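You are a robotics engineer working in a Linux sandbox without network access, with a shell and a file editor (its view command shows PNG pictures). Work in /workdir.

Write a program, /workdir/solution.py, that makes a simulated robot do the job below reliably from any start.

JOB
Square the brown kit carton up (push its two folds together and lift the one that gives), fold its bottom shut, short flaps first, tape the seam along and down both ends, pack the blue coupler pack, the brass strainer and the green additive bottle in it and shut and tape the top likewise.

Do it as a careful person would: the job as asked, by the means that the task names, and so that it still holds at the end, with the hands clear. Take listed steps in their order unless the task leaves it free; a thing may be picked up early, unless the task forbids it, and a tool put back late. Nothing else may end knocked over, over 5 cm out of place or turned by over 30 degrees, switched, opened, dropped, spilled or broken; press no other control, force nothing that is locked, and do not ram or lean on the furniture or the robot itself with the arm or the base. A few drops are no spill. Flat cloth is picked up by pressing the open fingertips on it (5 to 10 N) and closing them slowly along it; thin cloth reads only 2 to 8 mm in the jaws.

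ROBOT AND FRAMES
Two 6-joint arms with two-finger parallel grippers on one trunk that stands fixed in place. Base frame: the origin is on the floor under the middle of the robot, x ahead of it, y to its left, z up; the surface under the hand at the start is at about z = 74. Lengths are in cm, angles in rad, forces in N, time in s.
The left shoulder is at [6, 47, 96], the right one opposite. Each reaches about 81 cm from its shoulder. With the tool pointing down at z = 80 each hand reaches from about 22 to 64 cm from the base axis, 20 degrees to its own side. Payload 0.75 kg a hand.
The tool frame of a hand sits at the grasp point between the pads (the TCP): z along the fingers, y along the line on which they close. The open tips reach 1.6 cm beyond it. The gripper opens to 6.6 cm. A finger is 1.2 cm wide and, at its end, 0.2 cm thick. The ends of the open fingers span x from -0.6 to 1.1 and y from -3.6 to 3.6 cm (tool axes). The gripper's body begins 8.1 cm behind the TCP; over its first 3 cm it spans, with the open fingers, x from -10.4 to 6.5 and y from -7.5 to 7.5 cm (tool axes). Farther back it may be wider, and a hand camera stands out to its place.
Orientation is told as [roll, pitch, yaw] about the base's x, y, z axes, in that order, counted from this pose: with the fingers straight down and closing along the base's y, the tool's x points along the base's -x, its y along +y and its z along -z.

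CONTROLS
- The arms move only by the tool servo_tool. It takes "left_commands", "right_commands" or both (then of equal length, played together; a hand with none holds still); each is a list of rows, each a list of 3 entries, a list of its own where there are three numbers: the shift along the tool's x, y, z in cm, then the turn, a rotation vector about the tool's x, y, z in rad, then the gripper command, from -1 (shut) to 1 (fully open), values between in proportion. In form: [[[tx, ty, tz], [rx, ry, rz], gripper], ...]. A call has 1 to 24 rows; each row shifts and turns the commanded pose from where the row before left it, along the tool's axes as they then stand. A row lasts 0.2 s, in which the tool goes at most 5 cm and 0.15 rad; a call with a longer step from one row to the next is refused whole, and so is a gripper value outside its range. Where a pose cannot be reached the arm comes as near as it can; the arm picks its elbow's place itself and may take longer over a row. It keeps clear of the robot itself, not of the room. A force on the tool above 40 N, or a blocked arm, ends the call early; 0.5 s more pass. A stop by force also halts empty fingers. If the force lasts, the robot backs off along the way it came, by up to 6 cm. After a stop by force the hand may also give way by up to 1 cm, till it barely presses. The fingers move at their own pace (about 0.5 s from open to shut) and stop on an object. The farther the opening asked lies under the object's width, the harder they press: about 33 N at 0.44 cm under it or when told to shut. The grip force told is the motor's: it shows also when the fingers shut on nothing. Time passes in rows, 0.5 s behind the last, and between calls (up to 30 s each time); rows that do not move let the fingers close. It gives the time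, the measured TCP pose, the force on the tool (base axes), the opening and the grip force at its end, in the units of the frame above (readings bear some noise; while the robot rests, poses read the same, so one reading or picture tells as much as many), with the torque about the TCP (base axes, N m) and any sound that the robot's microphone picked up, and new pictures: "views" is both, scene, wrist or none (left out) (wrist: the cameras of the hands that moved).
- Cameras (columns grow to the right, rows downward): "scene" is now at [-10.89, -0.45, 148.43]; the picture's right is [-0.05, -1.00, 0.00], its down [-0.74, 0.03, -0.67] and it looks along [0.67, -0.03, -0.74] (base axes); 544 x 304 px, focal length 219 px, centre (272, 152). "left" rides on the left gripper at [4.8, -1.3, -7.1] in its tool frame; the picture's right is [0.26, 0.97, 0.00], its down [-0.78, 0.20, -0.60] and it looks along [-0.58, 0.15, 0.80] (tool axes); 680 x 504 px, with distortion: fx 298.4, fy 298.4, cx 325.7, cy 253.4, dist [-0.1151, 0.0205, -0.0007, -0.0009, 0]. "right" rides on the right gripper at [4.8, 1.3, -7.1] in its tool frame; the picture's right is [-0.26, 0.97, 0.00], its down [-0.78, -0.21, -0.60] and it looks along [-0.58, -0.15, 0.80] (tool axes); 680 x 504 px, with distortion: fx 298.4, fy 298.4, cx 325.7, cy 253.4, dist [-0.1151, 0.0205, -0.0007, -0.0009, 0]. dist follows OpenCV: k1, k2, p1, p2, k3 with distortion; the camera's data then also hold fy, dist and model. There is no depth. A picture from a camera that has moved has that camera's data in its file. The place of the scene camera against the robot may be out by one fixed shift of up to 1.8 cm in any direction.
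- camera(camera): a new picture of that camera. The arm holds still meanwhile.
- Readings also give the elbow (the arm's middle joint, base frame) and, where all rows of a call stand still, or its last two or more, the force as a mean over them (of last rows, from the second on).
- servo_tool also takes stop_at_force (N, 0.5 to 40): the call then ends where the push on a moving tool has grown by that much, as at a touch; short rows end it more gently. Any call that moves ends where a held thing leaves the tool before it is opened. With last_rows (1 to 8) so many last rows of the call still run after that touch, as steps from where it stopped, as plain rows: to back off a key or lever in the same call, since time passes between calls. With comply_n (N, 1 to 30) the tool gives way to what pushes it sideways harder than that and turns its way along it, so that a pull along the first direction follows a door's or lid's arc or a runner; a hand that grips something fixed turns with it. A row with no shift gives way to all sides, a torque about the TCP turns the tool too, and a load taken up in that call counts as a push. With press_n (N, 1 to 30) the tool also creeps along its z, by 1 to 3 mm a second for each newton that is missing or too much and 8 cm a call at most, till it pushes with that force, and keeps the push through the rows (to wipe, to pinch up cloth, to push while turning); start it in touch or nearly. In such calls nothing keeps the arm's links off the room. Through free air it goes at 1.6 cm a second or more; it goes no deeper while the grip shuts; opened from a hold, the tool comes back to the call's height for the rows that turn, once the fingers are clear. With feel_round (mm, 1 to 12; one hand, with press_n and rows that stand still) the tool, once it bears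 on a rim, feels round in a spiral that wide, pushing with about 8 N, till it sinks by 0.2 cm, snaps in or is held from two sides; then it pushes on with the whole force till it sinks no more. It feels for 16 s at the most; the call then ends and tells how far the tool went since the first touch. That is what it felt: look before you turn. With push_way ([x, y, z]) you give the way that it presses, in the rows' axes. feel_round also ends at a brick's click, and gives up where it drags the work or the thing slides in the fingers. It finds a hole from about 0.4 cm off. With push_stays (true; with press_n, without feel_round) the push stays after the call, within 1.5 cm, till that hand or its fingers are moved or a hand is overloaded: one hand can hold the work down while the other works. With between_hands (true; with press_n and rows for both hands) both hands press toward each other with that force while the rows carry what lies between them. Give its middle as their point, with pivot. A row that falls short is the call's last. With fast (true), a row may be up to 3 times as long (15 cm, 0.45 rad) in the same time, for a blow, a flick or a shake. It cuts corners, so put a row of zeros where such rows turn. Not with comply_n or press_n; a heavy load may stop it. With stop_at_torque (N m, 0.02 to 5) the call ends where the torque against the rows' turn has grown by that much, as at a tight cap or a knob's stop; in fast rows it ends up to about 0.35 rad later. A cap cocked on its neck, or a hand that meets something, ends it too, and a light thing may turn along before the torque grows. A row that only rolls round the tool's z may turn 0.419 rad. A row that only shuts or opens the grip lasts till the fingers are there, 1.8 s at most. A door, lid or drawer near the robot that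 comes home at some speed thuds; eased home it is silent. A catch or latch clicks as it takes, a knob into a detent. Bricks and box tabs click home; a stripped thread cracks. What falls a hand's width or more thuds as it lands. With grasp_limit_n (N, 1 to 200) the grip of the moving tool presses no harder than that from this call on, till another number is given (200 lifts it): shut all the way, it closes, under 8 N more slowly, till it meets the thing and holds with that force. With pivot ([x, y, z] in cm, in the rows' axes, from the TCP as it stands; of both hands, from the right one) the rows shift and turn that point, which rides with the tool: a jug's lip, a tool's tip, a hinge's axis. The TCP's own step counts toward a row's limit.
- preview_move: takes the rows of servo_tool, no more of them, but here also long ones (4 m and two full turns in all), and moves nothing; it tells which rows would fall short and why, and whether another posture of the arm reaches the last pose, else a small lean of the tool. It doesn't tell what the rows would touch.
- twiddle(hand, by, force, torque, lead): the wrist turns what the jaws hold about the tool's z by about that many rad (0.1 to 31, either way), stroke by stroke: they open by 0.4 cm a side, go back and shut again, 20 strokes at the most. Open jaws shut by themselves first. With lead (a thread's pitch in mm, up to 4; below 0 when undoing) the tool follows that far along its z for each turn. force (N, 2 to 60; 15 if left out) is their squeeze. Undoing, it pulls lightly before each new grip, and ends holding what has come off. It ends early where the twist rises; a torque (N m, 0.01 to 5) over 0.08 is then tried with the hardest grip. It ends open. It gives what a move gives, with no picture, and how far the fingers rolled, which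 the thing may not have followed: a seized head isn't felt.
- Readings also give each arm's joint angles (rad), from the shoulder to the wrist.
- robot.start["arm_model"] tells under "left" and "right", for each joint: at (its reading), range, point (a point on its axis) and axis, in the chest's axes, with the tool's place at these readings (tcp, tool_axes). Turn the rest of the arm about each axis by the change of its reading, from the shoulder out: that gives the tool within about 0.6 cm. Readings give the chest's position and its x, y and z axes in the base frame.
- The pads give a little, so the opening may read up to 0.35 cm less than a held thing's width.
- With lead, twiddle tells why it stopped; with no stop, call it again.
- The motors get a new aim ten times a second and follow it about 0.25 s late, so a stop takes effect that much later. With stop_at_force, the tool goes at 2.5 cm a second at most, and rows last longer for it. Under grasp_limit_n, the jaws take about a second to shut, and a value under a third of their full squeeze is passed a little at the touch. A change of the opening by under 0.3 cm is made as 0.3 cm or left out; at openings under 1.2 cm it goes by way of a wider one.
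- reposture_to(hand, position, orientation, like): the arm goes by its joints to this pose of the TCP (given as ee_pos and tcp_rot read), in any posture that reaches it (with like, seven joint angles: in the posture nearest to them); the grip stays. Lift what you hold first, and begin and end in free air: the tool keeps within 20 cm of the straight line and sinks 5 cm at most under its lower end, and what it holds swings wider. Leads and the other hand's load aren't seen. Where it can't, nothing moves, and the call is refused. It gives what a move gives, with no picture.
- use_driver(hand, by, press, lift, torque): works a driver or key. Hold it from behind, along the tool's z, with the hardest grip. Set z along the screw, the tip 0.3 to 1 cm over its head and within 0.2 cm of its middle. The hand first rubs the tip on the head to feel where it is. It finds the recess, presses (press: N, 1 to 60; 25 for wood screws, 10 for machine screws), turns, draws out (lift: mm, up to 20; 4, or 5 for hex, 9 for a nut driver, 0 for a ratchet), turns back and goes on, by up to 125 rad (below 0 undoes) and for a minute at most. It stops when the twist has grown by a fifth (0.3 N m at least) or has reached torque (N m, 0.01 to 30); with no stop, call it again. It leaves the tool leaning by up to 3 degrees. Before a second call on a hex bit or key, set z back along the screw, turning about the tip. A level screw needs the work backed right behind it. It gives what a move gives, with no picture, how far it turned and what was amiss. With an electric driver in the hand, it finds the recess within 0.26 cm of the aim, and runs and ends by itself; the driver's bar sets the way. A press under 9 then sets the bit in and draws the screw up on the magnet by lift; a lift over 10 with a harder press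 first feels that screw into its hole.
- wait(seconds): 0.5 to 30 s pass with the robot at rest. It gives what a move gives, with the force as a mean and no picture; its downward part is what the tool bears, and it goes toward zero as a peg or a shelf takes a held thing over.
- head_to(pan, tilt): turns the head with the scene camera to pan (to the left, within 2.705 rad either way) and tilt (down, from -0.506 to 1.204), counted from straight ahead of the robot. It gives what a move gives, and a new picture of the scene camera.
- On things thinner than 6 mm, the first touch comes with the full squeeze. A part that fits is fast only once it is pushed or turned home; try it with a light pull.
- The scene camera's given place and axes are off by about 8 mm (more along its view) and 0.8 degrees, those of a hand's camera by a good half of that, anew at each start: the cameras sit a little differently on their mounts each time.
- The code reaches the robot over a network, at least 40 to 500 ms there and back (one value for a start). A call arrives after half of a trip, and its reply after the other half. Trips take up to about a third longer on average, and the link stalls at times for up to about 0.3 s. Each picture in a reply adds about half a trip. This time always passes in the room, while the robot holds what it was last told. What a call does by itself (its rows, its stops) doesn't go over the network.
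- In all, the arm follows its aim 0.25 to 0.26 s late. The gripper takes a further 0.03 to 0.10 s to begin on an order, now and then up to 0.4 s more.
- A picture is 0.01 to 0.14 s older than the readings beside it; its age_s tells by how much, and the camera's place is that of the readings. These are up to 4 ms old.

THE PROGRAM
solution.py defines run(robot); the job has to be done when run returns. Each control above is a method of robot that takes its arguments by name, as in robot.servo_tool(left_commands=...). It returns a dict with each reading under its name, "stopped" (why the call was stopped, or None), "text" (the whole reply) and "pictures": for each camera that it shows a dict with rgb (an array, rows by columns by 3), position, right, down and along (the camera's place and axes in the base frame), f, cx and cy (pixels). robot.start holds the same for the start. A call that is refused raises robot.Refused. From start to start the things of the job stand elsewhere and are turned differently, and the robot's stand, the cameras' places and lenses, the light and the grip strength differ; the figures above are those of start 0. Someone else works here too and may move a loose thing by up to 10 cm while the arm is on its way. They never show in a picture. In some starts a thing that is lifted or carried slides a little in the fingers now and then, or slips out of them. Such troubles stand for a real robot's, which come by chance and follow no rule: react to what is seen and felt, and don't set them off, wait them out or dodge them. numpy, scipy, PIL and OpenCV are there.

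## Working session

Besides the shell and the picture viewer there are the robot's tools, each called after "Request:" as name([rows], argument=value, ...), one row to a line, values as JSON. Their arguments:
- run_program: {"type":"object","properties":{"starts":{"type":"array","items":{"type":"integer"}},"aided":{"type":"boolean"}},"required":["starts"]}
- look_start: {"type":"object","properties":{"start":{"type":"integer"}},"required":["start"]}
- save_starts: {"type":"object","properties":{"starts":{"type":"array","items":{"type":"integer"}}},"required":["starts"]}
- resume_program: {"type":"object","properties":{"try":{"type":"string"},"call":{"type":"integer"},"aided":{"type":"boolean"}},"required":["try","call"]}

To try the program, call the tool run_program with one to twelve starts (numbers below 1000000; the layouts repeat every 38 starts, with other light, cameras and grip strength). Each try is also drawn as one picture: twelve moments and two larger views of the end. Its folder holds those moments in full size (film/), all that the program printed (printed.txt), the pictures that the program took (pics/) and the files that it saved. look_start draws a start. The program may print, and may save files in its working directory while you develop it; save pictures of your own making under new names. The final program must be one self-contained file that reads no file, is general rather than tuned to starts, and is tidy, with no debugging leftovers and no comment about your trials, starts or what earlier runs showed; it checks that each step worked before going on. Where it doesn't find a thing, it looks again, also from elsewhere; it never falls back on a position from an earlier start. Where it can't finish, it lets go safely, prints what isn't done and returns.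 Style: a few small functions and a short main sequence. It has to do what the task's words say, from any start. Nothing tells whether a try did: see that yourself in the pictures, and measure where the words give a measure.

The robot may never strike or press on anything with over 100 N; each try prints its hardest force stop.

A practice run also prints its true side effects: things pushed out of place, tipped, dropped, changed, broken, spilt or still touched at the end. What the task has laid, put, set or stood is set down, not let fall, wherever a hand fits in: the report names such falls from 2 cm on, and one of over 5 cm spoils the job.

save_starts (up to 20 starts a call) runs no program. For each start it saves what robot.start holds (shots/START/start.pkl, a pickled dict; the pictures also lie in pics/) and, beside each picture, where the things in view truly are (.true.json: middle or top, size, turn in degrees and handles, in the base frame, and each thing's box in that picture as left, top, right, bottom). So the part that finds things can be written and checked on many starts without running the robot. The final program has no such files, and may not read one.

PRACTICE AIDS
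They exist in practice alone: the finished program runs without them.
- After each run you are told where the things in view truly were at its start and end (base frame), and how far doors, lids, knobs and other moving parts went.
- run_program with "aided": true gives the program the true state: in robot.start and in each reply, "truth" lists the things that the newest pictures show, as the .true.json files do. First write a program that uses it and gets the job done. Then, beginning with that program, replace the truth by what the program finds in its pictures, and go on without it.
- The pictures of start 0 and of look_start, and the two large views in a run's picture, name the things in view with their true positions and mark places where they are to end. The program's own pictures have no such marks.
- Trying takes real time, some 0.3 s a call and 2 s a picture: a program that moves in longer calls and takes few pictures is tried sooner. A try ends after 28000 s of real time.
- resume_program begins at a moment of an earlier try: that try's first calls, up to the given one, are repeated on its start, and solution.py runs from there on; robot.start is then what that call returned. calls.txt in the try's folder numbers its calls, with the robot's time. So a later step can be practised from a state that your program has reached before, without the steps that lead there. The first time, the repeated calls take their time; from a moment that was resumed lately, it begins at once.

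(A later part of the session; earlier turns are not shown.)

View /workdir/tmp/a.png

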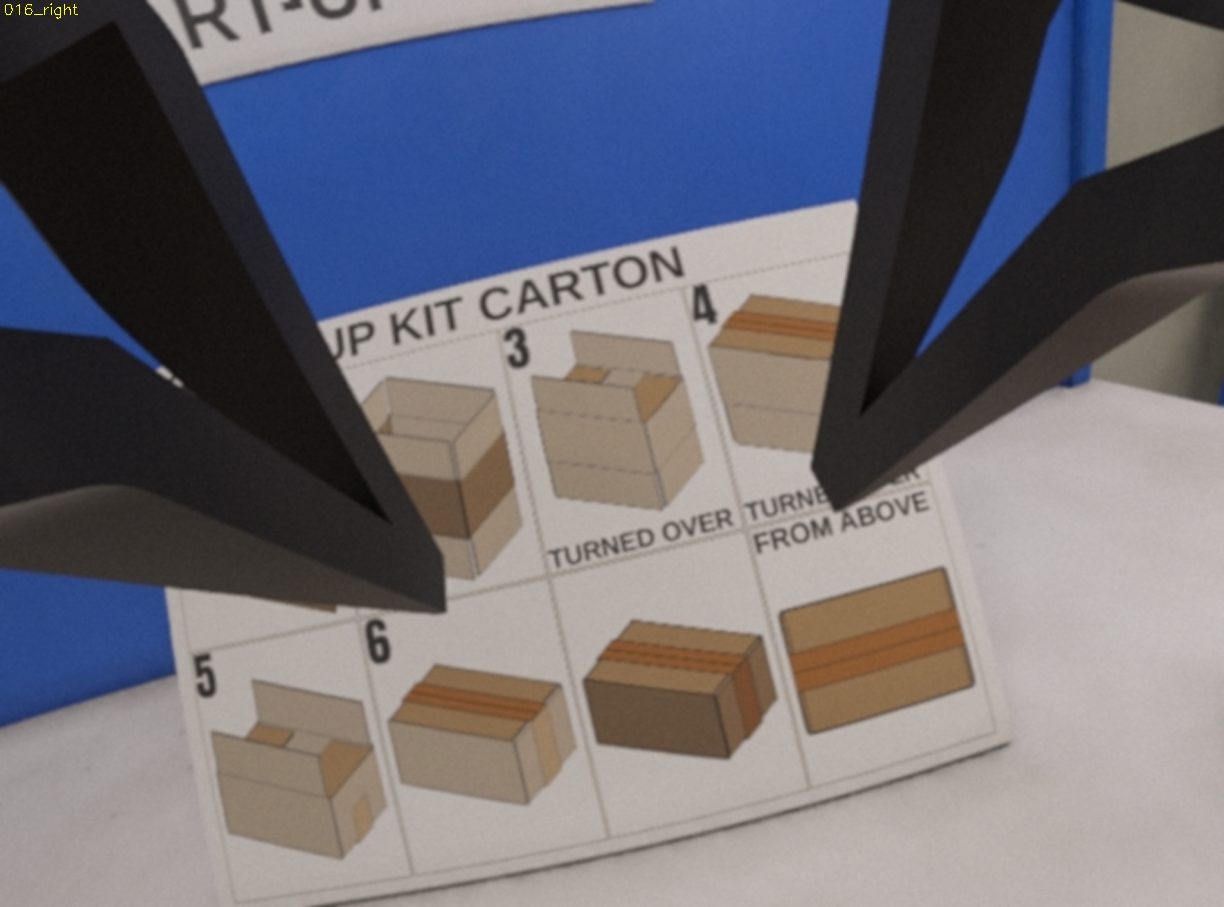

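View /workdir/tmp/b.png

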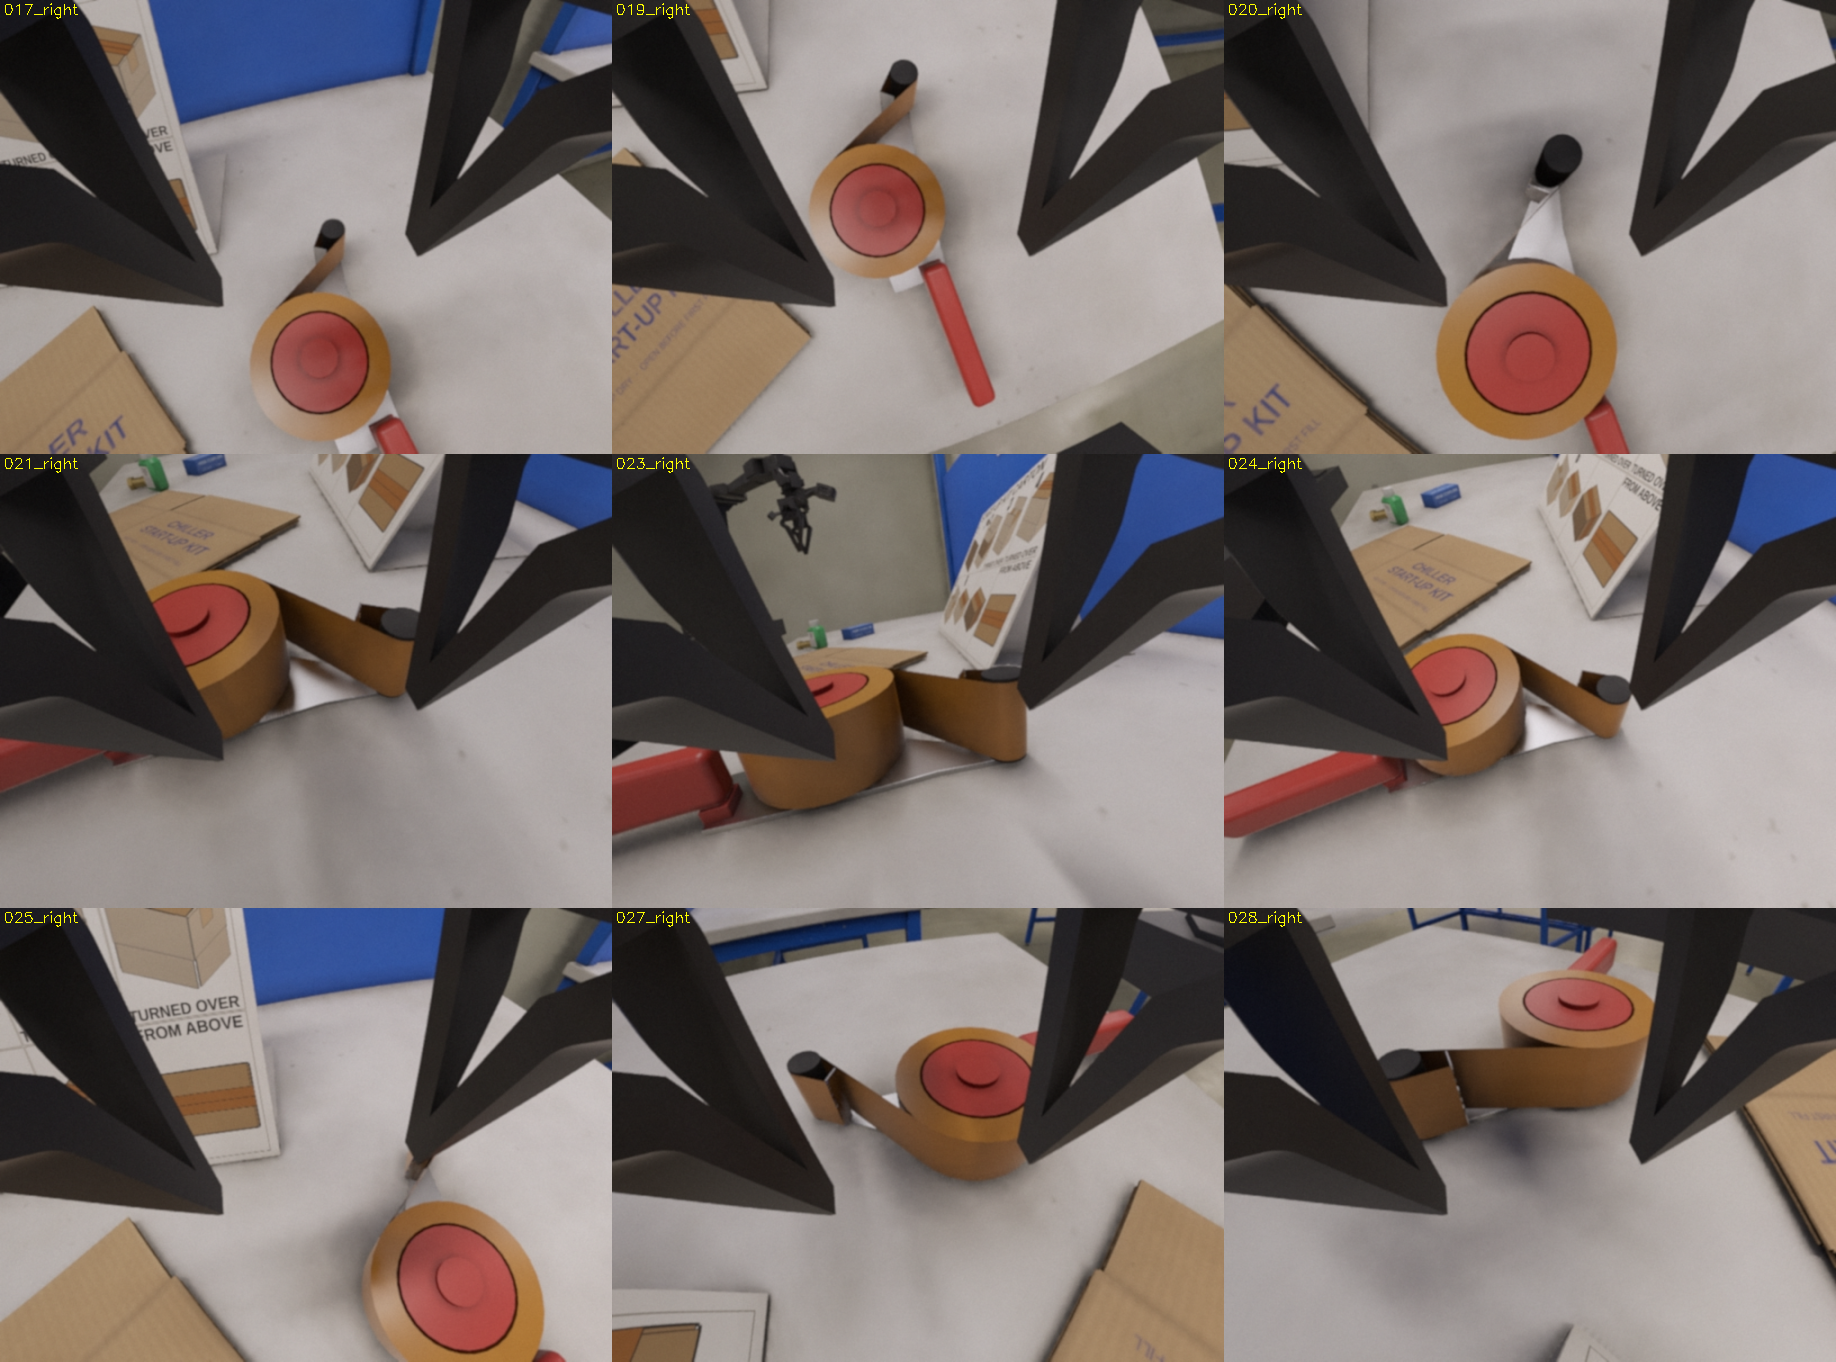

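```bash
cd /workdir && cat > dev/kin.py <<'E'
import numpy as np
import cv2
from scipy.spatial.transform import Rotation

TABLE = 74.0
SIDE = {'left': 1.0, 'right': -1.0}
X, Y, Z = np.eye(3)
DOWN = np.diag([-1.0, 1.0, -1.0])
UPPER, BEND, FORE, HAND = 30.585, 0.196, 30.0, 19.97
LOW = np.array([-3.05, -1.81, 0.035, -3.05, -1.83, -3.05])
HIGH = np.array([3.05, 1.22, 3.10, 3.05, 2.19, 3.05])


def turn(axis, angle):
    """Rotation matrix about a unit axis."""
    return cv2.Rodrigues(np.asarray(axis, float) * float(angle))[0]


def rotvec(R):
    return Rotation.from_matrix(R).as_rotvec()


def unit(v):
    return np.asarray(v, float) / np.linalg.norm(v)


def wrap(a, period=2 * np.pi):
    return (a + period / 2) % period - period / 2


def frame(p, R=np.eye(3)):
    T = np.eye(4)
    T[:3, :3], T[:3, 3] = R, p
    return T


def chain(hand, q):
    """Shoulder, elbow, wrist and tool frame at the joint angles q."""
    s = -SIDE[hand]
    shoulder = np.array([6.0, -47.0 * s, 96.0])
    R = turn(Z, s * q[0])
    elbow = shoulder + R @ turn(Y, q[1] + BEND)[:, 2] * UPPER
    R = R @ turn(Y, q[1] + q[2])
    wrist = elbow + R[:, 2] * FORE
    R = R @ turn(Z, s * q[3]) @ turn(Y, q[4]) @ turn(Z, s * q[5])
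    return shoulder, elbow, wrist, frame(wrist + R[:, 2] * HAND, R)


def forward(hand, q):
    return chain(hand, q)[3]


def postures(hand, T):
    """The two elbow-up joint vectors that give the tool frame T; none if it is too far."""
    s = -SIDE[hand]
    w = T[:3, 3] - HAND * T[:3, 2] - [6.0, -47.0 * s, 96.0]
    d = np.linalg.norm(w)
    if not 12 < d < UPPER + FORE - 0.1:
        return []
    yaw = np.arctan2(w[1], w[0])
    upper = np.arccos(w[2] / d) - np.arccos((UPPER ** 2 + d * d - FORE ** 2) / (2 * UPPER * d))
    fore = np.arccos(w[2] / d) + np.arccos((FORE ** 2 + d * d - UPPER ** 2) / (2 * FORE * d))
    M = (turn(Z, yaw) @ turn(Y, fore)).T @ T[:3, :3]
    a, b = np.arctan2(M[1, 2], M[0, 2]), np.arccos(np.clip(M[2, 2], -1, 1))
    c = np.arctan2(M[2, 1], -M[2, 0])
    arm = [s * yaw, upper - BEND, fore - upper + BEND]
    return [np.array(arm + [s * a, b, s * c]),
            np.array(arm + [wrap(s * a + np.pi), -b, wrap(s * c + np.pi)])]


def inverse(hand, T, near):
    options = postures(hand, T)
    return min(options, key=lambda q: np.abs(q - near).sum()) if options else None


def tool(p, along, closing):
    """Tool frame at p with the fingers along one direction, closing nearest to another."""
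    z = unit(along)
    y = unit(np.asarray(closing, float) - z * np.dot(closing, z))
    return frame(p, np.column_stack([np.cross(y, z), y, z]))


def blend(A, B, t):
    return frame(A[:3, 3] + t * (B[:3, 3] - A[:3, 3]), A[:3, :3] @ turn(rotvec(A[:3, :3].T @ B[:3, :3]), t))
E
cat > dev/e1.py <<'E'
import pickle
def rd(r,h): return frame(r[h+'_ee_pos'],Rotation.from_euler('xyz',r[h+'_tcp_rot']).as_matrix()@DOWN)
def qq(r,h): return np.delete(np.array(r[h+'_joint angles']),2)
def run(robot):
    r=robot.start; log=[]
    C={h:rd(r,h) for h in SIDE}
    def go(tg,views='none',tag='',hold=0,g=1,v=3,**kw):
        nonlocal r
        n=1
        for h,T in tg.items():
            D=np.linalg.inv(C[h])@T
            n=max(n,np.ceil(np.linalg.norm(D[:3,3])/v),np.ceil(np.linalg.norm(rotvec(D[:3,:3]))/.12))
        n=int(n); cm={}; paths={}
        for h,T in tg.items():
            P=[blend(C[h],T,i/n) for i in range(n+1)]+[T]*hold; paths[h]=P
            cm[h+'_commands']=[[list(D[:3,3]),list(rotvec(D[:3,:3])),g] for D in [np.linalg.inv(a)@b for a,b in zip(P,P[1:])]]
            C[h]=T
        r=robot.servo_tool(views=views,**cm,**kw)
        log.append(dict(tag=tag,paths=paths,C=dict(C),r=r))
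    rng=np.random.default_rng(0)
    c=np.array([t for t in r['truth'] if t['name']=='brown kit carton back wall'][0]['centre'])+[0,5,0]
    for i in range(24):
        tg={}
        for h in SIDE:
            while 1:
                p=np.array([rng.uniform(28,46),SIDE[h]*rng.uniform(14,25)-8,rng.uniform(94,104)])
                d=unit(unit(c-p)+rng.normal(0,.15,3)+[-.35,0,-.3])
                T=tool(p,d,turn(Z,rng.uniform(-.5,.5))@Y)
                q=inverse(h,T,qq(r,h))
                if q is not None and q[4]>0.5 and q[4]<2.1 and q[2]>0.7 and abs(q[5])<2.5: break
            tg[h]=T
        go(tg,views='wrist' if i%2 else 'none',tag='rand')
        if i%6==0:
            go(tg,tag='zero',hold=2); go({'left':tg['left']},tag='zeroL',hold=2)
    h='right'
    T=tool([30,-34,80],-Z,Y); go({h:T},tag='above',g=-1,views='both')
    for z in [77,76,75,74,73,72,72,71,71,73,75,80,80,71,71,80]:
        go({h:tool([30,-34,z],-Z,Y)},tag='push',g=-1,hold=2,v=1)
    pickle.dump(log,open('log.pkl','wb'))
E
cat dev/kin.py dev/e1.py > solution.py; cat > tmp/t.py <<'E'
exec(open('dev/kin.py').read()); exec(open('dev/e1.py').read())
for s in [0,4,7]:
  r=pickle.load(open(f'shots/{s}/start.pkl','rb'))
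  for h in SIDE:
    m=r['arm_model'][h]; q=np.delete(m['at'],2); T=forward(h,q)
    print(np.round(T[:3,3]-[0,0,96]-m['tcp'],3),np.abs(T[:3,:3].T-m['tool_axes']).max().round(4),(inverse(h,rd(r,h),q)-qq(r,h)).round(4))
E
python3 tmp/t.py
```

```text
[-0.004 -0.007  0.004] 0.0008 [-0.0004 -0.0015  0.0014 -0.0012 -0.0002  0.0014]
[0.001 0.004 0.006] 0.0008 [ 0.0015 -0.0014  0.0002 -0.0019 -0.0004  0.0005]
[-0.01   0.001  0.   ] 0.0008 [-0.0004 -0.0015  0.0018 -0.0009 -0.002   0.0016]
[-0.014  0.005 -0.001] 0.001 [ 0.0009 -0.0004 -0.0003 -0.0027  0.0001 -0.0004]
[-0.008 -0.002  0.001] 0.0008 [ 0.0004  0.0001  0.0016  0.0005 -0.0021 -0.0007]
[-0.003  0.001  0.004] 0.0008 [ 0.0005 -0.0008 -0.0001 -0.0017 -0.0016  0.0025]
```

Request:
run_program(starts=[14], aided=true)

```text
start 14: the program ran to its end; ended at 86 s after 49 calls; force stops 3, the hardest at 66 N; side effects: none; picture: runs/005_start14/film.png
truly, at the start (base frame, cm): brown kit carton middle [38.9, 4.8, 74.2], turned -61.0 degrees; blue coupler pack middle [48.3, 31.1, 75.7], turned -74.0 degrees; brown kit carton inside top [34.5, 2.4, 81.8], turned -61.0 degrees; brass strainer middle [39.1, 26.5, 75.2], turned 99.0 degrees; green additive bottle middle [53.8, 15.2, 77.9], turned 168.0 degrees; brown kit carton back bottom flap middle [37.8, -12.9, 75.1], turned to 0.0 degrees (shut 90.0, open 0.0); brown kit carton front bottom flap middle [30.6, 0.3, 74.2], turned to 0.0 degrees (shut 90.0, open 0.0); brown kit carton left bottom flap middle [29.3, 3.6, 74.8], turned to 0.0 degrees (shut 90.0, open 0.0); brown kit carton back wall middle [46.1, -8.4, 75.1], turned to 178.0 degrees (shut 90.0, open 0.0); brown kit carton left wall middle [37.2, 7.9, 74.8], turned to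 2.0 degrees (shut 90.0, open 0.0); brown kit carton back top flap middle [54.3, -3.9, 75.1], turned to 0.0 degrees (shut 90.0, open 0.0); brown kit carton front top flap middle [47.1, 9.3, 74.2], turned to 0.0 degrees (shut 90.0, open 0.0); brown kit carton left top flap middle [45.1, 12.2, 74.8], turned to 0.0 degrees (shut 90.0, open 0.0)
truly, at the end (base frame, cm): brown kit carton middle [38.9, 4.8, 74.2], turned -61.0 degrees; blue coupler pack middle [48.3, 31.1, 75.7], turned -74.0 degrees; brown kit carton inside top [34.5, 2.4, 81.8], turned -61.0 degrees; brass strainer middle [39.1, 26.5, 75.2], turned 99.0 degrees; green additive bottle middle [53.8, 15.2, 77.9], turned 168.0 degrees; red tape gun middle [41.4, -48.8, 76.9], turned 5.0 degrees; brown kit carton right bottom flap middle [39.8, -15.8, 74.4], turned to -0.0 degrees (shut 90.0, open 0.0); brown kit carton back bottom flap middle [37.8, -12.9, 75.1], turned to 0.0 degrees (shut 90.0, open 0.0); brown kit carton left top flap middle [45.1, 12.2, 74.8], turned to 0.0 degrees (shut 90.0, open 0.0); brown kit carton left wall middle [37.2, 7.9, 74.8], turned to 2.0 degrees (shut 90.0, open 0.0); brown kit carton front top flap middle [47.1, 9.3, 74.2], turned to 0.0 degrees (shut 90.0, open 0.0); brown kit carton left bottom flap middle [29.3, 3.6, 74.8], turned to 0.0 degrees (shut 90.0, open 0.0); brown kit carton front bottom flap middle [30.6, 0.3, 74.2], turned to 0.0 degrees (shut 90.0, open 0.0); brown kit carton back wall middle [46.1, -8.4, 75.1], turned to 178.0 degrees (shut 90.0, open 0.0); brown kit carton back top flap middle [54.3, -3.9, 75.1], turned to 0.0 degrees (shut 90.0, open 0.0)
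truly, parts that move: brown kit carton back bottom flap turns from 90 (shut) to 0 (open) degrees: 0 at the start, 0 to 0 on the way, 0 at the end; brown kit carton front bottom flap turns from 90 (shut) to 0 (open) degrees: 0 at the start, 0 to 0 on the way, 0 at the end; brown kit carton left bottom flap turns from 90 (shut) to 0 (open) degrees: 0 at the start, 0 to 0 on the way, 0 at the end; brown kit carton back wall turns from 90 (shut) to 0 (open) degrees: 178 at the start, 178 to 178 on the way, 178 at the end; brown kit carton left wall turns from 90 (shut) to 0 (open) degrees: 2 at the start, 2 to 2 on the way, 2 at the end; brown kit carton back top flap turns from 90 (shut) to 0 (open) degrees: 0 at the start, 0 to 0 on the way, 0 at the end; brown kit carton front top flap turns from 90 (shut) to 0 (open) degrees: 0 at the start, 0 to 0 on the way, 0 at the end; brown kit carton left top flap turns from 90 (shut) to 0 (open) degrees: 0 at the start, 0 to 0 on the way, 0 at the end
```

```bash
cd /workdir && ls runs/005_start14 && cat > tmp/t.py <<'E'
exec(open('dev/kin.py').read()); exec(open('dev/e1.py').read())
np.set_printoptions(suppress=True,linewidth=200,precision=1)
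L=pickle.load(open('runs/005_start14/log.pkl','rb'))
for h in ['right']:
  for e in L:
    r=e['r']; q=qq(r,h); qc=inverse(h,e['C'][h],q)
    P=e['paths'].get(h); v=qc-inverse(h,P[0],q) if P else q*0
    print(e['tag'],(1000*(qc-q)).astype(int),(100*v).astype(int),e['C'][h][:3,3]-r[h+'_ee_pos'],r[h+'_wrist_force'],(r['stopped'] or '')[:150],*( [e['C'][h][2,3],r[h+'_ee_pos']] if e['tag']=='push' else []))
E
python3 tmp/t.py
```

```text
calls.txt
film
film.png
log.pkl
pics
printed.txt
solution.py
rand [  1 -22   2  -5   2   5] [-69 -39  64  47 -16 -20] [-0.3 -0.1  0.7] [4.6, 1.5, 1.2] 
zero [  2 -20  -1  -7   2   5] [0 0 0 0 0 0] [-0.2 -0.   0.7] [4.6, 1.8, 0.6] 
zeroL [  2 -19  -1  -7   2   5] [0 0 0 0 0 0] [-0.2 -0.   0.7] [3.7, 1.5, -0.4] 
rand [ 13  -8   3 -10 -14  11] [   5  -56   74   10  -54 -125] [-0.   0.1  0.1] [2.8, 0.5, 0.7] 
rand [  8  17 -13  -9  -2  18] [ -1  15 -20   4  13  78] [ 0.3  0.2 -0.2] [-3.6, 0.3, -1.7] 
rand [  4  15 -20  -6   5  17] [-20  49 -33   7  24   8] [ 0.3  0.2 -0.2] [-4.7, 0.5, -0.8] 
rand [ 14 -15   1 -10 -19  16] [ 17 -32  27   9 -33   2] [-0.1  0.3  0.4] [3.7, 1.4, 0.7] 
rand [  5 -12  -5 -15   0   6] [ -8   0   0 -18  18 -67] [-0.  -0.1  0.4] [2.1, 1.8, -0.1] 
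rand [  7  14 -20  -7   2  13] [-16  27 -43  12  37  -9] [ 0.4  0.2 -0.1] [-4.0, -0.4, -1.6] 
zero [  7  12 -17  -7   0  13] [0 0 0 0 0 0] [ 0.3  0.2 -0.1] [-4.5, -0.4, -1.9] 
zeroL [  7  12 -17  -7   0  13] [0 0 0 0 0 0] [ 0.3  0.2 -0.1] [-4.3, 0.4, -0.2] 
rand [  9  13 -18  -8   6  14] [ 29  31 -45 -13  19 129] [ 0.1  0.3 -0.2] [-6.5, -1.9, -1.9] 
rand [  1 -21   0 -15  -2   5] [-17 -61  86  -5 -49 -60] [-0.  -0.2  0.5] [4.1, 0.3, 1.6] 
rand [10 -6  0 -8 -7  8] [-12  -5  20  42  -9 -89] [-0.1  0.1  0.1] [2.5, 0.1, 0.4] 
rand [ 13  18 -18 -17   2  15] [ 34  37 -54 -41   0  56] [ 0.2  0.4 -0.4] [-2.9, -1.4, -0.2] 
rand [ 10 -21   8  -4 -12  11] [-38 -40  65  39  -8 -77] [-0.2  0.1  0.2] [3.3, 0.8, -1.0] 
rand [  9  17 -18 -12   1  18] [ 32  39 -61 -30  19 131] [ 0.3  0.3 -0.4] [-3.8, -0.3, -0.1] 
zero [  9  15 -13 -12   0  15] [0 0 0 0 0 0] [ 0.2  0.2 -0.4] [-3.3, -0.8, -0.5] 
zeroL [  9  15 -13 -12   0  15] [0 0 0 0 0 0] [ 0.2  0.2 -0.4] [-2.3, -0.9, 0.0] 
rand [  2  13 -17  -9   1   3] [-16  19 -21   4  22 -46] [ 0.4  0.  -0.2] [-4.5, -1.3, -0.3] 
rand [ 13 -11   5 -14 -14   7] [ 23 -69  62  -9 -32 -32] [-0.2  0.1  0.1] [3.7, 1.0, 0.3] 
rand [  6  16 -17 -16  -2  19] [ -4  33 -33  -7   1  91] [ 0.4  0.2 -0.2] [-4.2, -1.1, -2.4] 
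rand [  6  16 -16 -11  -2  10] [-10   5  -7   8   8  -4] [ 0.4  0.2 -0.2] [-3.4, 0.2, -1.4] 
rand [  9  15 -15 -14   1   2] [ 10  13 -15  -3   3 -70] [ 0.2  0.2 -0.3] [-4.0, -1.2, -1.4] 
rand [ -4  13  -3 -10   4   3] [-30  21  11  27  35 -20] [-0.  -0.3 -0.5] [-0.2, 0.3, 1.6] 
zero [ -2  12  -5 -12   1   5] [0 0 0 0 0 0] [ 0.  -0.3 -0.5] [0.7, 0.7, 1.1] 
zeroL [ -2  12  -5 -12   1   5] [0 0 0 0 0 0] [ 0.  -0.3 -0.5] [0.5, 1.3, 1.5] 
rand [ 10 -21 -16 -22  -7  11] [ 17 -18  -2 -34 -29  55] [0.4 0.1 1.1] [0.4, -0.7, -1.9] 
rand [  4 -21   3  -6  -2   0] [ -5 -17   6   7   9 -20] [-0.2  0.   0.6] [5.2, 1.0, 0.3] 
rand [  4  -9   3  -6 -13   4] [ -8  -2  39  19 -25 -49] [0.1 0.  0.1] [2.6, 0.8, 0.3] 
rand [ 14  16 -30 -16   9  19] [  3  30 -59  -8  42  39] [ 0.3  0.3 -0.1] [-4.8, 0.1, -0.8] 
rand [  6  12 -18 -11   2  10] [-3 14 -7  0  3 -1] [ 0.2  0.1 -0.2] [-4.4, 0.0, 0.7] 
above [  9  -3   4 -38  -8  30] [  43  -37  100  -68 -111   56] [ 0.1 -0.1  0. ] [2.4, 1.7, -2.0] 
push [  0  18   0 -26   0  21] [  0  10   0   0 -11   0] [-0.2 -0.4 -0.5] [1.0, -0.3, 1.7]  77.0 [30.2, -33.63, 77.48]
push [  0  17   0 -30   0  20] [ 0  3  0  0 -3  0] [-0.2 -0.4 -0.5] [0.2, 0.0, 1.4]  76.0 [30.22, -33.62, 76.48]
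push [  0  23   0 -31  -3  23] [ 0  3  0  0 -3  0] [-0.2 -0.4 -0.6] [-0.5, -3.7, 11.0]  75.0 [30.19, -33.63, 75.62]
push [ -2  60  -2 -35 -32  25] [ 0  3  0  0 -3  0] [-0.3 -0.5 -1.6] [-0.1, 0.0, -0.1] stopped in row 3 (right hand): the force on the tool passed its limit at 61 N (the readings are from after the stop); the commanded pose is now the me 74.0 [30.27, -33.45, 75.62]
push [  0  96  -6 -37 -64  25] [ 0  3  0  0 -3  0] [-0.3 -0.5 -2.6] [-10.9, -4.9, 36.2]  73.0 [30.32, -33.46, 75.6]
push [  0 137 -10 -33 -99  21] [ 0  3  0  0 -3  0] [-0.3 -0.5 -3.6] [-2.6, -0.9, 8.6] stopped in row 2 (right hand): the force on the tool passed its limit at 52 N (the readings are from after the stop); the commanded pose is now the me 72.0 [30.3, -33.49, 75.61]
push [  0 137 -10 -37 -99  27] [0 0 0 0 0 0] [-0.3 -0.5 -3.6] [-0.5, -1.0, 7.4]  72.0 [30.3, -33.46, 75.61]
push [   0  176  -20  -42 -125   23] [ 0  3  0  0 -3  0] [-0.3 -0.6 -4.6] [0.1, 3.0, 3.9] stopped in row 3 (right hand): the force on the tool passed its limit at 66 N (the readings are from after the stop); the commanded pose is now the me 71.0 [30.29, -33.44, 75.62]
push [   0  176  -20  -42 -125   37] [0 0 0 0 0 0] [-0.3 -0.5 -4.6] [-0.8, -0.6, 1.3]  71.0 [30.32, -33.5, 75.62]
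push [   0  155  -10  -42 -130   35] [ 0 -7  1  0  6  0] [-0.  -0.4 -4.1] [1.7, 0.9, -3.0]  73.0 [30.02, -33.6, 77.14]
push [   4  153   -4  -37 -137   32] [ 0 -7  0  0  6  0] [ 0.2 -0.2 -4.1] [1.2, 1.4, -2.7]  75.0 [29.84, -33.78, 79.1]
push [   4  134   13  -28 -141   21] [  0 -17   0   0  18   0] [ 0.4 -0.1 -3.9] [-0.8, 0.5, -3.1]  80.0 [29.58, -33.92, 83.9]
push [   4  134   15  -28 -141   21] [0 0 0 0 0 0] [ 0.4 -0.1 -3.9] [0.1, -0.2, -3.0]  80.0 [29.62, -33.9, 83.93]
push [   7  187  -18  -44 -130   39] [  0  32   0   0 -32   0] [-0.6 -0.5 -4.9] [1.0, -0.1, 3.0]  71.0 [30.57, -33.55, 75.91]
push [   7  187  -18  -44 -130   39] [0 0 0 0 0 0] [-0.6 -0.4 -4.9] [0.4, 0.6, 2.8]  71.0 [30.55, -33.56, 75.89]
push [   6  135   13  -28 -141   23] [  0 -32   0   0  32   0] [ 0.4 -0.  -3.9] [0.7, -0.4, -3.7]  80.0 [29.56, -33.99, 83.9]
```

```bash
cd /workdir && cat > tmp/t.py <<'E'
exec(open('dev/kin.py').read()); exec(open('dev/e1.py').read())
from scipy.optimize import least_squares
np.set_printoptions(suppress=True,linewidth=200,precision=2)
L=pickle.load(open('runs/005_start14/log.pkl','rb'))
print([e['r']['stopped'] for e in L if e['r']['stopped']][0])
r0=pickle.load(open('shots/14/start.pkl','rb'))
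for h in SIDE:
    C0=rd(r0,h); print(r0[h+'_tcp_rot'])
    def res(x,show=False):
        G=frame(C0[:3,3]+x[:3],turn(x[3:6],1)@C0[:3,:3])@np.linalg.inv(C0)
        out=[]; qs=inverse(h,G@C0,qq(r0,h))
        for e in L:
            if e['tag']=='push': break
            q=qq(e['r'],h)
            for P in e['paths'].get(h,[]):
                qc=inverse(h,G@P,qs); qs=np.clip(qs,qc-x[6:12],qc+x[6:12])
            out.append(q-qs-x[12:18])
        if show: print((1000*np.array(out)).astype(int).T)
        return np.ravel(out)
    s=least_squares(res,np.r_[np.zeros(6),np.ones(6)*.008,np.zeros(6)])
    print(h,s.x[:3],s.x[3:]*1000); res(s.x,1)
def project(c,P):
    d=(np.asarray(P)-c['position'])@np.array([c['right'],c['down'],c['along']]).T
    K=np.array([[c['f'],0,c['cx']],[0,c.get('fy',c['f']),c['cy']],[0,0,1]])
    return cv2.projectPoints(d,np.zeros(3),np.zeros(3),K,np.array(c.get('dist',np.zeros(5))))[0][:,0]
T=frame([38.9,4.8,74.2],turn(Z,np.radians(-61)))
o=np.array([[-11,-12.7,.4],[4,-12.7,1],[4,-13.05,1],[26,-13.05,1],[26,13.05,1],[4,13.05,1],[4,12.7,1],[-11,12.7,.4],[-11,-12.7,.4]])
P=np.vstack([np.linspace(a,b,10) for a,b in zip(o,o[1:])])@T[:3,:3].T+T[:3,3]
ims=[]
for e in L:
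    for h,c in e['r']['pictures'].items():
        if h=='scene': continue
        im=c['rgb'][:,:,::-1].copy()
        for p in project(c,P): cv2.circle(im,tuple(np.round(p).astype(int).tolist()),2,(0,0,255),-1)
        A=rd(e['r'],h)
        for p in project(c,np.array([[x,y,1.6] for x in (-.6,.6) for y in (-3.3,3.3)])@A[:3,:3].T+A[:3,3]): cv2.circle(im,tuple(np.round(p).astype(int).tolist()),2,(0,255,0),-1)
        ims.append(im)
cv2.imwrite('tmp/a.png',cv2.resize(np.vstack([np.hstack(ims[i*3:i*3+3]) for i in range(2)]),None,fx=.8,fy=.8))
E
python3 tmp/t.py
```

```text
stopped in row 3 (right hand): the force on the tool passed its limit at 61 N (the readings are from after the stop); the commanded pose is now the measured one
[0.0, 0.008, 0.0]
left [-0.02  0.09  0.62] [ -0.24 -13.2    5.95   2.83  19.11   9.64   4.18   7.12   4.04   3.28  18.     9.85  -0.57  -4.65  -3.11]
[[  2   3   3   2   1   0   1  -1   3   3   3  -3   0  -5   0  -2  -1  -3  -3  -4   0   0  -1   0  -1   0   0   5   0   0   0  -1  -2]
 [ -3  -3  -1   3   2   1   0  -1   0   0   0  -1  -4  -3   6   4   7   4   2  10   0   2   0   0  -2  -5  -7  -5  -3  -3   0   2   4]
 [  1   0   0  -3   0  -5 -12  -1   0   0   0   3   8  -1 -10  -3  -3   1   1   6  -1   0   5   9  -2   0   2   0   0   6   0   0   0]
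 [ -2   0   0  -4  -3  -2 -11   0  -3   2   2   0  -2   2  -1   4   0   2   2   2   0   4   2   3   0   2   2   0   0   0   0  -1   3]
 [  0  -3  -3   6   0   6   6   4  -1   0   0  -4  -6   4   7  -1   0  -1  -1  -9  -3   2  -1   2   4   4   4  -3  -2  -7   1   0   0]
 [  1   1   1  -1  -2   4   5  -3   4   0   0  -1  -6  -6   2  -3  -2  -2  -2  -7   3   7  -1   1   3   3   3   4   2   1   0  -4  -5]]
[-0.012, 0.007, 0.002]
right [ 0.7  -0.67  1.01] [ 20.25  -0.93 -22.56   4.41  16.39   8.86   3.14   5.31   5.03  19.97  13.18   3.64  -5.88  -4.35  -4.58]
[[ 4  3  3 -1  0 -1  0  0 -1 -1 -1  1  5 -3 -2 -5  2  2  2  0  2 -1 -1  3  4  2  2  0  2 -1 -2 -5 -7]
 [ 5  3  2 -6  0 -1  0 -4 -2  0  0  3  3 -6 -1  2  0  1  1  1 -3  0 -1  1  0  0  0  4  3  0 -2  1 -2]
 [-1  2  2  0  0  1  0  5  1 -1 -1  0  2  1  1 -8  1 -3 -3 -2  0  2  0  0  0  1  1 -1 -3 -3 10 -3 -3]
 [-3 -1 -1 -1  0 -2  0  0 -1 -1 -1 -2  5  1  0 -2 -2 -2 -2  0 -2  0  1 -1  3  5  5  6 -2 -1  1 -2  9]
 [ 0  0  0  0  0 -5  6 -2 -1  0  0  0 -9  0  0  5  0  1  1  1  0  3  2  1 -3  0  0  0  3  0 -7  1  3]
 [ 1  1  1 -1  0  0  0  2 -6 -6 -6  0  4 -3  0 -6 -2  0  0  2  0 -1 -3  3  3  1  1  6  7  3 -2 -2  0]]
```

View /workdir/tmp/a.png

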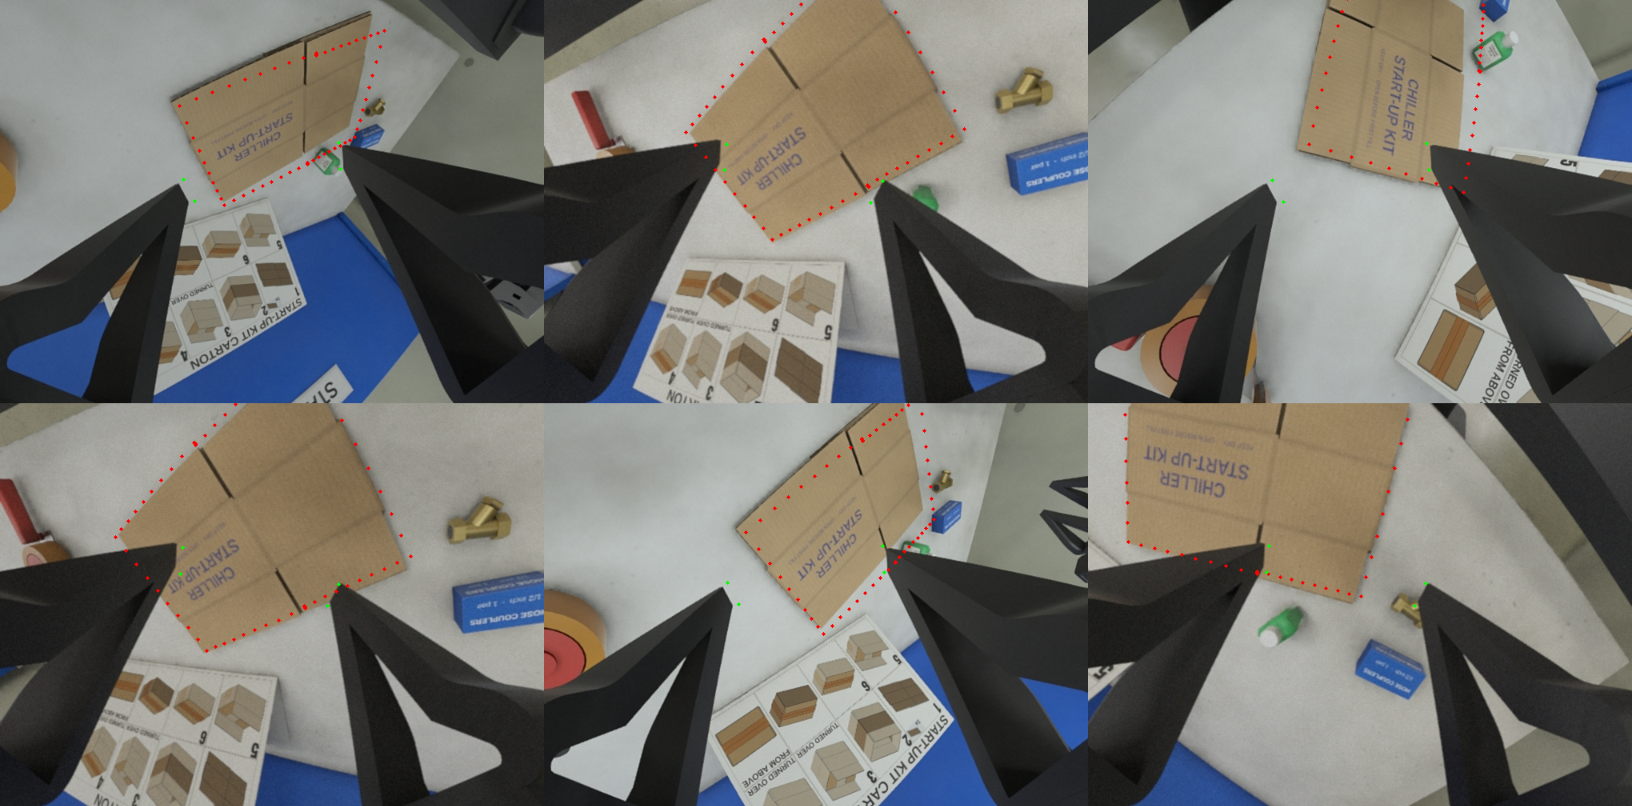

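```bash
cd /workdir && cat > tmp/pe.py <<'E'
exec(open('dev/kin.py').read()); exec(open('dev/e1.py').read())
import sys
from scipy.optimize import least_squares
from scipy.ndimage import map_coordinates
np.set_printoptions(suppress=True,linewidth=200,precision=2)
def camT(c): return frame(c['position'],np.array([c['right'],c['down'],c['along']]).T)
def proj(c,T,P):
    d=(P-T[:3,3])@T[:3,:3]; x,y=d[:,0]/d[:,2],d[:,1]/d[:,2]; r=x*x+y*y
    k=c.get('dist',np.zeros(5)); f=1+k[0]*r+k[1]*r*r
    return np.c_[c['f']*(x*f+2*k[2]*x*y+k[3]*(r+2*x*x))+c['cx'],c.get('fy',c['f'])*(y*f+k[2]*(r+2*y*y)+2*k[3]*x*y)+c['cy']]
def outline(truth):
    t={a['name'][17:]:a for a in truth}
    b=np.array(t['back wall']['pivot']); l=np.array(t['left wall']['centre']); u=unit((b-l)*[1,1,0])
    m=(np.array(t['left wall']['pivot'])+b-22*u+l+7.5*u+t['back wall']['centre']-11*u)/4-4*u
    T=frame([m[0],m[1],74],np.c_[u,np.cross(Z,u),Z])
    segs=[([-10.5,-12.7,.6],[3.5,-12.7,1]),([4.5,-13.05,1.1],[25.5,-13.05,1.1]),([26,-12.5,1],[26,12.5,1]),([25.5,13.05,1.1],[4.5,13.05,1.1]),([3.5,12.7,1],[-10.5,12.7,.6]),([-11,12.2,.5],[-11,-12.2,.5])]
    P=np.vstack([np.linspace(a,b,25) for a,b in segs]); N=np.vstack([[unit(np.cross(np.subtract(b,a),Z))]*25 for a,b in segs])
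    return P@T[:3,:3].T+T[:3,3],N@T[:3,:3].T
def fit(c,A,P,N):
    im=cv2.GaussianBlur(c['rgb'].astype(np.float32),(0,0),1); br=(im[...,0]-im[...,2])/(im.sum(2)+30); V=im.max(2)
    x=np.zeros(6); M=np.linalg.inv(A)@camT(c)
    f=lambda x:A@frame(x[:3],turn(x[3:],np.pi/180))@M
    for w in [40,30,20,10,5,4]:
        p=proj(c,f(x),P); t=proj(c,f(x),P+.1*np.cross(N,Z))-p; n=np.c_[-t[:,1],t[:,0]]; n/=np.linalg.norm(n,axis=1)[:,None]
        n*=np.sign(((proj(c,f(x),P+.1*N)-p)*n).sum(1))[:,None]
        s=np.arange(-w,w+.1,.5); Q=p[:,None]+s[None,:,None]*n[:,None]
        b=map_coordinates(br,[Q[...,1],Q[...,0]],order=1,cval=np.nan); v=map_coordinates(cv2.erode(V,np.ones((5,5))),[Q[...,1],Q[...,0]],order=1)
        g=np.nan_to_num(-np.gradient(b,axis=1))*(v>60); k=g.argmax(1); ok=g.max(1)>.008
        q=Q[np.arange(len(P)),k]
        r=lambda x:np.r_[((proj(c,f(x),P[ok])-q[ok])*n[ok]).sum(1),x[:3]*(1 if w<10 else 10)]
        o=least_squares(r,x,loss='soft_l1' if w>10 else 'cauchy'); x=o.x
    return x,ok.sum(),np.median(np.abs(o.fun)),(P[ok],q[ok],n[ok],M)
if __name__=='__main__':
  L=pickle.load(open(sys.argv[1]+'/log.pkl','rb'))
  import json
  P,N=outline(json.load(open(f"shots/{int(sys.argv[1].split('start')[1])%38}/pics/000_scene.true.json"))['things'])
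  for h in SIDE:
    for e in L:
        c=e['r']['pictures'].get(h)
        if c is None: continue
        A=rd(e['r'],h); x,n,m,_=fit(c,A,P,N)
        print(h,'tool',x,'base',A[:3,:3]@x[:3],A[:3,:3]@x[3:],n,round(m,2),qq(e['r'],h))
E
python3 tmp/pe.py runs/005_start14
```

```text
left tool [ 0.88  0.24  0.33  1.35 -0.04 -0.38] base [-0.76  0.51 -0.34] [-1.15  0.67  0.45] 126 0.09 [0.71 0.6  0.83 0.35 1.68 0.29]
left tool [ 0.39  0.51  0.28  2.02  0.51 -1.33] base [-0.21  0.52 -0.42] [-1.5   1.62  1.12] 117 0.09 [0.72 0.42 1.29 0.32 1.35 0.27]
left tool [ 0.5   0.96  0.28  1.25  1.13 -0.8 ] base [-0.92  0.55 -0.29] [-1.49  0.68  0.9 ] 77 0.31 [0.61 0.31 1.43 0.33 1.39 1.02]
left tool [-0.26  0.93  0.31  1.41  2.22 -1.95] base [ 0.36  0.78 -0.54] [-1.39  2.76  1.07] 109 0.46 [0.84 0.27 1.39 0.14 1.21 0.74]
left tool [-0.08  1.58  0.14  2.37  1.68 -1.88] base [ 0.47  1.35 -0.69] [-1.95  2.74  0.83] 129 0.48 [0.9  0.12 1.71 0.25 0.99 0.56]
left tool [ 0.06  0.9   0.26  2.62  1.78 -1.07] base [-0.23  0.77 -0.48] [-2.37  1.98  1.27] 94 0.4 [0.53 0.64 0.95 0.42 1.64 0.6 ]
left tool [-0.54  1.08 -0.01  2.12  2.8  -1.69] base [ 0.14  1.12 -0.44] [-2.59  2.55  1.4 ] 127 0.48 [0.67 0.38 1.49 0.43 1.23 0.85]
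left tool [ 0.03  1.32  0.77 -0.35  1.68 -2.55] base [ 0.8   1.05 -0.77] [-0.26  2.08  2.26] 103 0.12 [ 1.16  0.19  1.82 -0.48  0.76  1.09]
left tool [-0.23 -2.04 -0.56 -2.78  2.07 -3.53] base [-0.1  -1.68  1.3 ] [2.63 3.05 2.88] 88 0.38 [0.7  0.35 1.43 0.27 1.03 0.49]
left tool [-0.41  1.38  0.38  2.97  2.21 -1.67] base [ 0.39  1.11 -0.91] [-2.86  2.76  0.83] 136 0.43 [0.63 0.09 1.64 0.38 1.24 0.53]
left tool [-0.75  1.23 -0.03  2.24  2.89 -1.51] base [ 0.59  1.2  -0.54] [-2.42  3.07  0.62] 127 0.48 [0.74 0.39 1.24 0.38 1.32 0.79]
left tool [ 0.15  0.38  0.18  1.79  0.58 -1.98] base [-0.1   0.24 -0.36] [-1.71  1.72  1.25] 110 0.37 [0.59 0.23 1.55 0.51 1.08 0.28]
right tool [-1.09  1.51 -0.07 -0.38 -1.16  4.99] base [0.02 1.53 1.07] [ 1.64  1.98 -4.45] 139 0.43 [ 0.3  -0.39  2.27  0.58  1.02 -0.51]
right tool [-0.23  0.76  0.18 -3.07  1.28  2.3 ] base [0.54 0.59 0.12] [ 2.84  1.43 -2.5 ] 94 0.46 [0.1  0.24 1.75 0.7  1.37 0.35]
right tool [-0.91  0.43 -0.16 -2.59 -0.68  3.43] base [0.8  0.46 0.43] [ 2.47  1.89 -3.04] 132 0.5 [ 0.18 -0.06  2.01  0.62  1.22 -0.29]
right tool [ 0.12  0.9  -0.13 -1.5   3.13  2.05] base [0.47 0.72 0.31] [ 1.93  2.9  -2.01] 129 0.53 [0.32 0.5  1.14 0.6  1.78 0.9 ]
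right tool [-1.21 -0.03 -0.02 -2.52 -1.71  2.66] base [1.19 0.07 0.24] [ 3.    1.19 -2.44] 111 0.08 [ 0.02 -0.15  2.19  0.97  1.2  -0.59]
right tool [-1.3  -0.32  0.32 -2.06 -2.15  2.48] base [ 1.35  0.22 -0.04] [ 2.89  0.7  -2.49] 106 0.26 [-0.02 -0.16  2.29  0.94  1.12 -0.81]
right tool [-0.44  0.34 -0.13 -3.36  0.14  1.72] base [0.5  0.23 0.16] [ 2.71  1.39 -2.23] 127 0.43 [0.14 0.39 1.49 0.69 1.53 0.05]
right tool [-0.15  0.13  0.37 -2.89  1.21  2.55] base [ 0.19  0.23 -0.3 ] [ 3.07  1.12 -2.38] 96 0.07 [0.33 0.03 1.78 0.53 1.23 0.62]
right tool [-0.38 -0.2  -0.04 -3.51 -0.58  2.13] base [ 0.42 -0.08 -0.06] [ 3.28  1.64 -1.92] 113 0.38 [ 0.32  0.22  1.54  0.58  1.35 -0.1 ]
right tool [-0.67  0.48 -0.13 -3.12  1.71  2.35] base [0.78 0.29 0.1 ] [ 2.8   2.25 -2.3 ] 92 0.48 [0.19 0.29 1.62 0.52 1.42 0.24]
right tool [-0.53  1.34  0.   -1.76 -2.11  3.93] base [0.37 1.08 0.89] [ 1.39  1.36 -4.39] 135 0.5 [ 0.06  0.07  2.06  0.78  1.26 -0.45]
right tool [-0.06  0.87  0.03 -3.02 -0.79  1.82] base [0.14 0.69 0.51] [ 1.87  1.11 -2.89] 138 0.49 [ 0.05  0.51  1.41  0.7   1.71 -0.08]
right tool [-0.25 -0.06 -0.14 -2.27  2.8   4.68] base [ 0.25 -0.07  0.14] [ 2.21  2.84 -4.68] 26 0.44 [0.49 0.15 2.39 0.04 0.61 0.47]
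```

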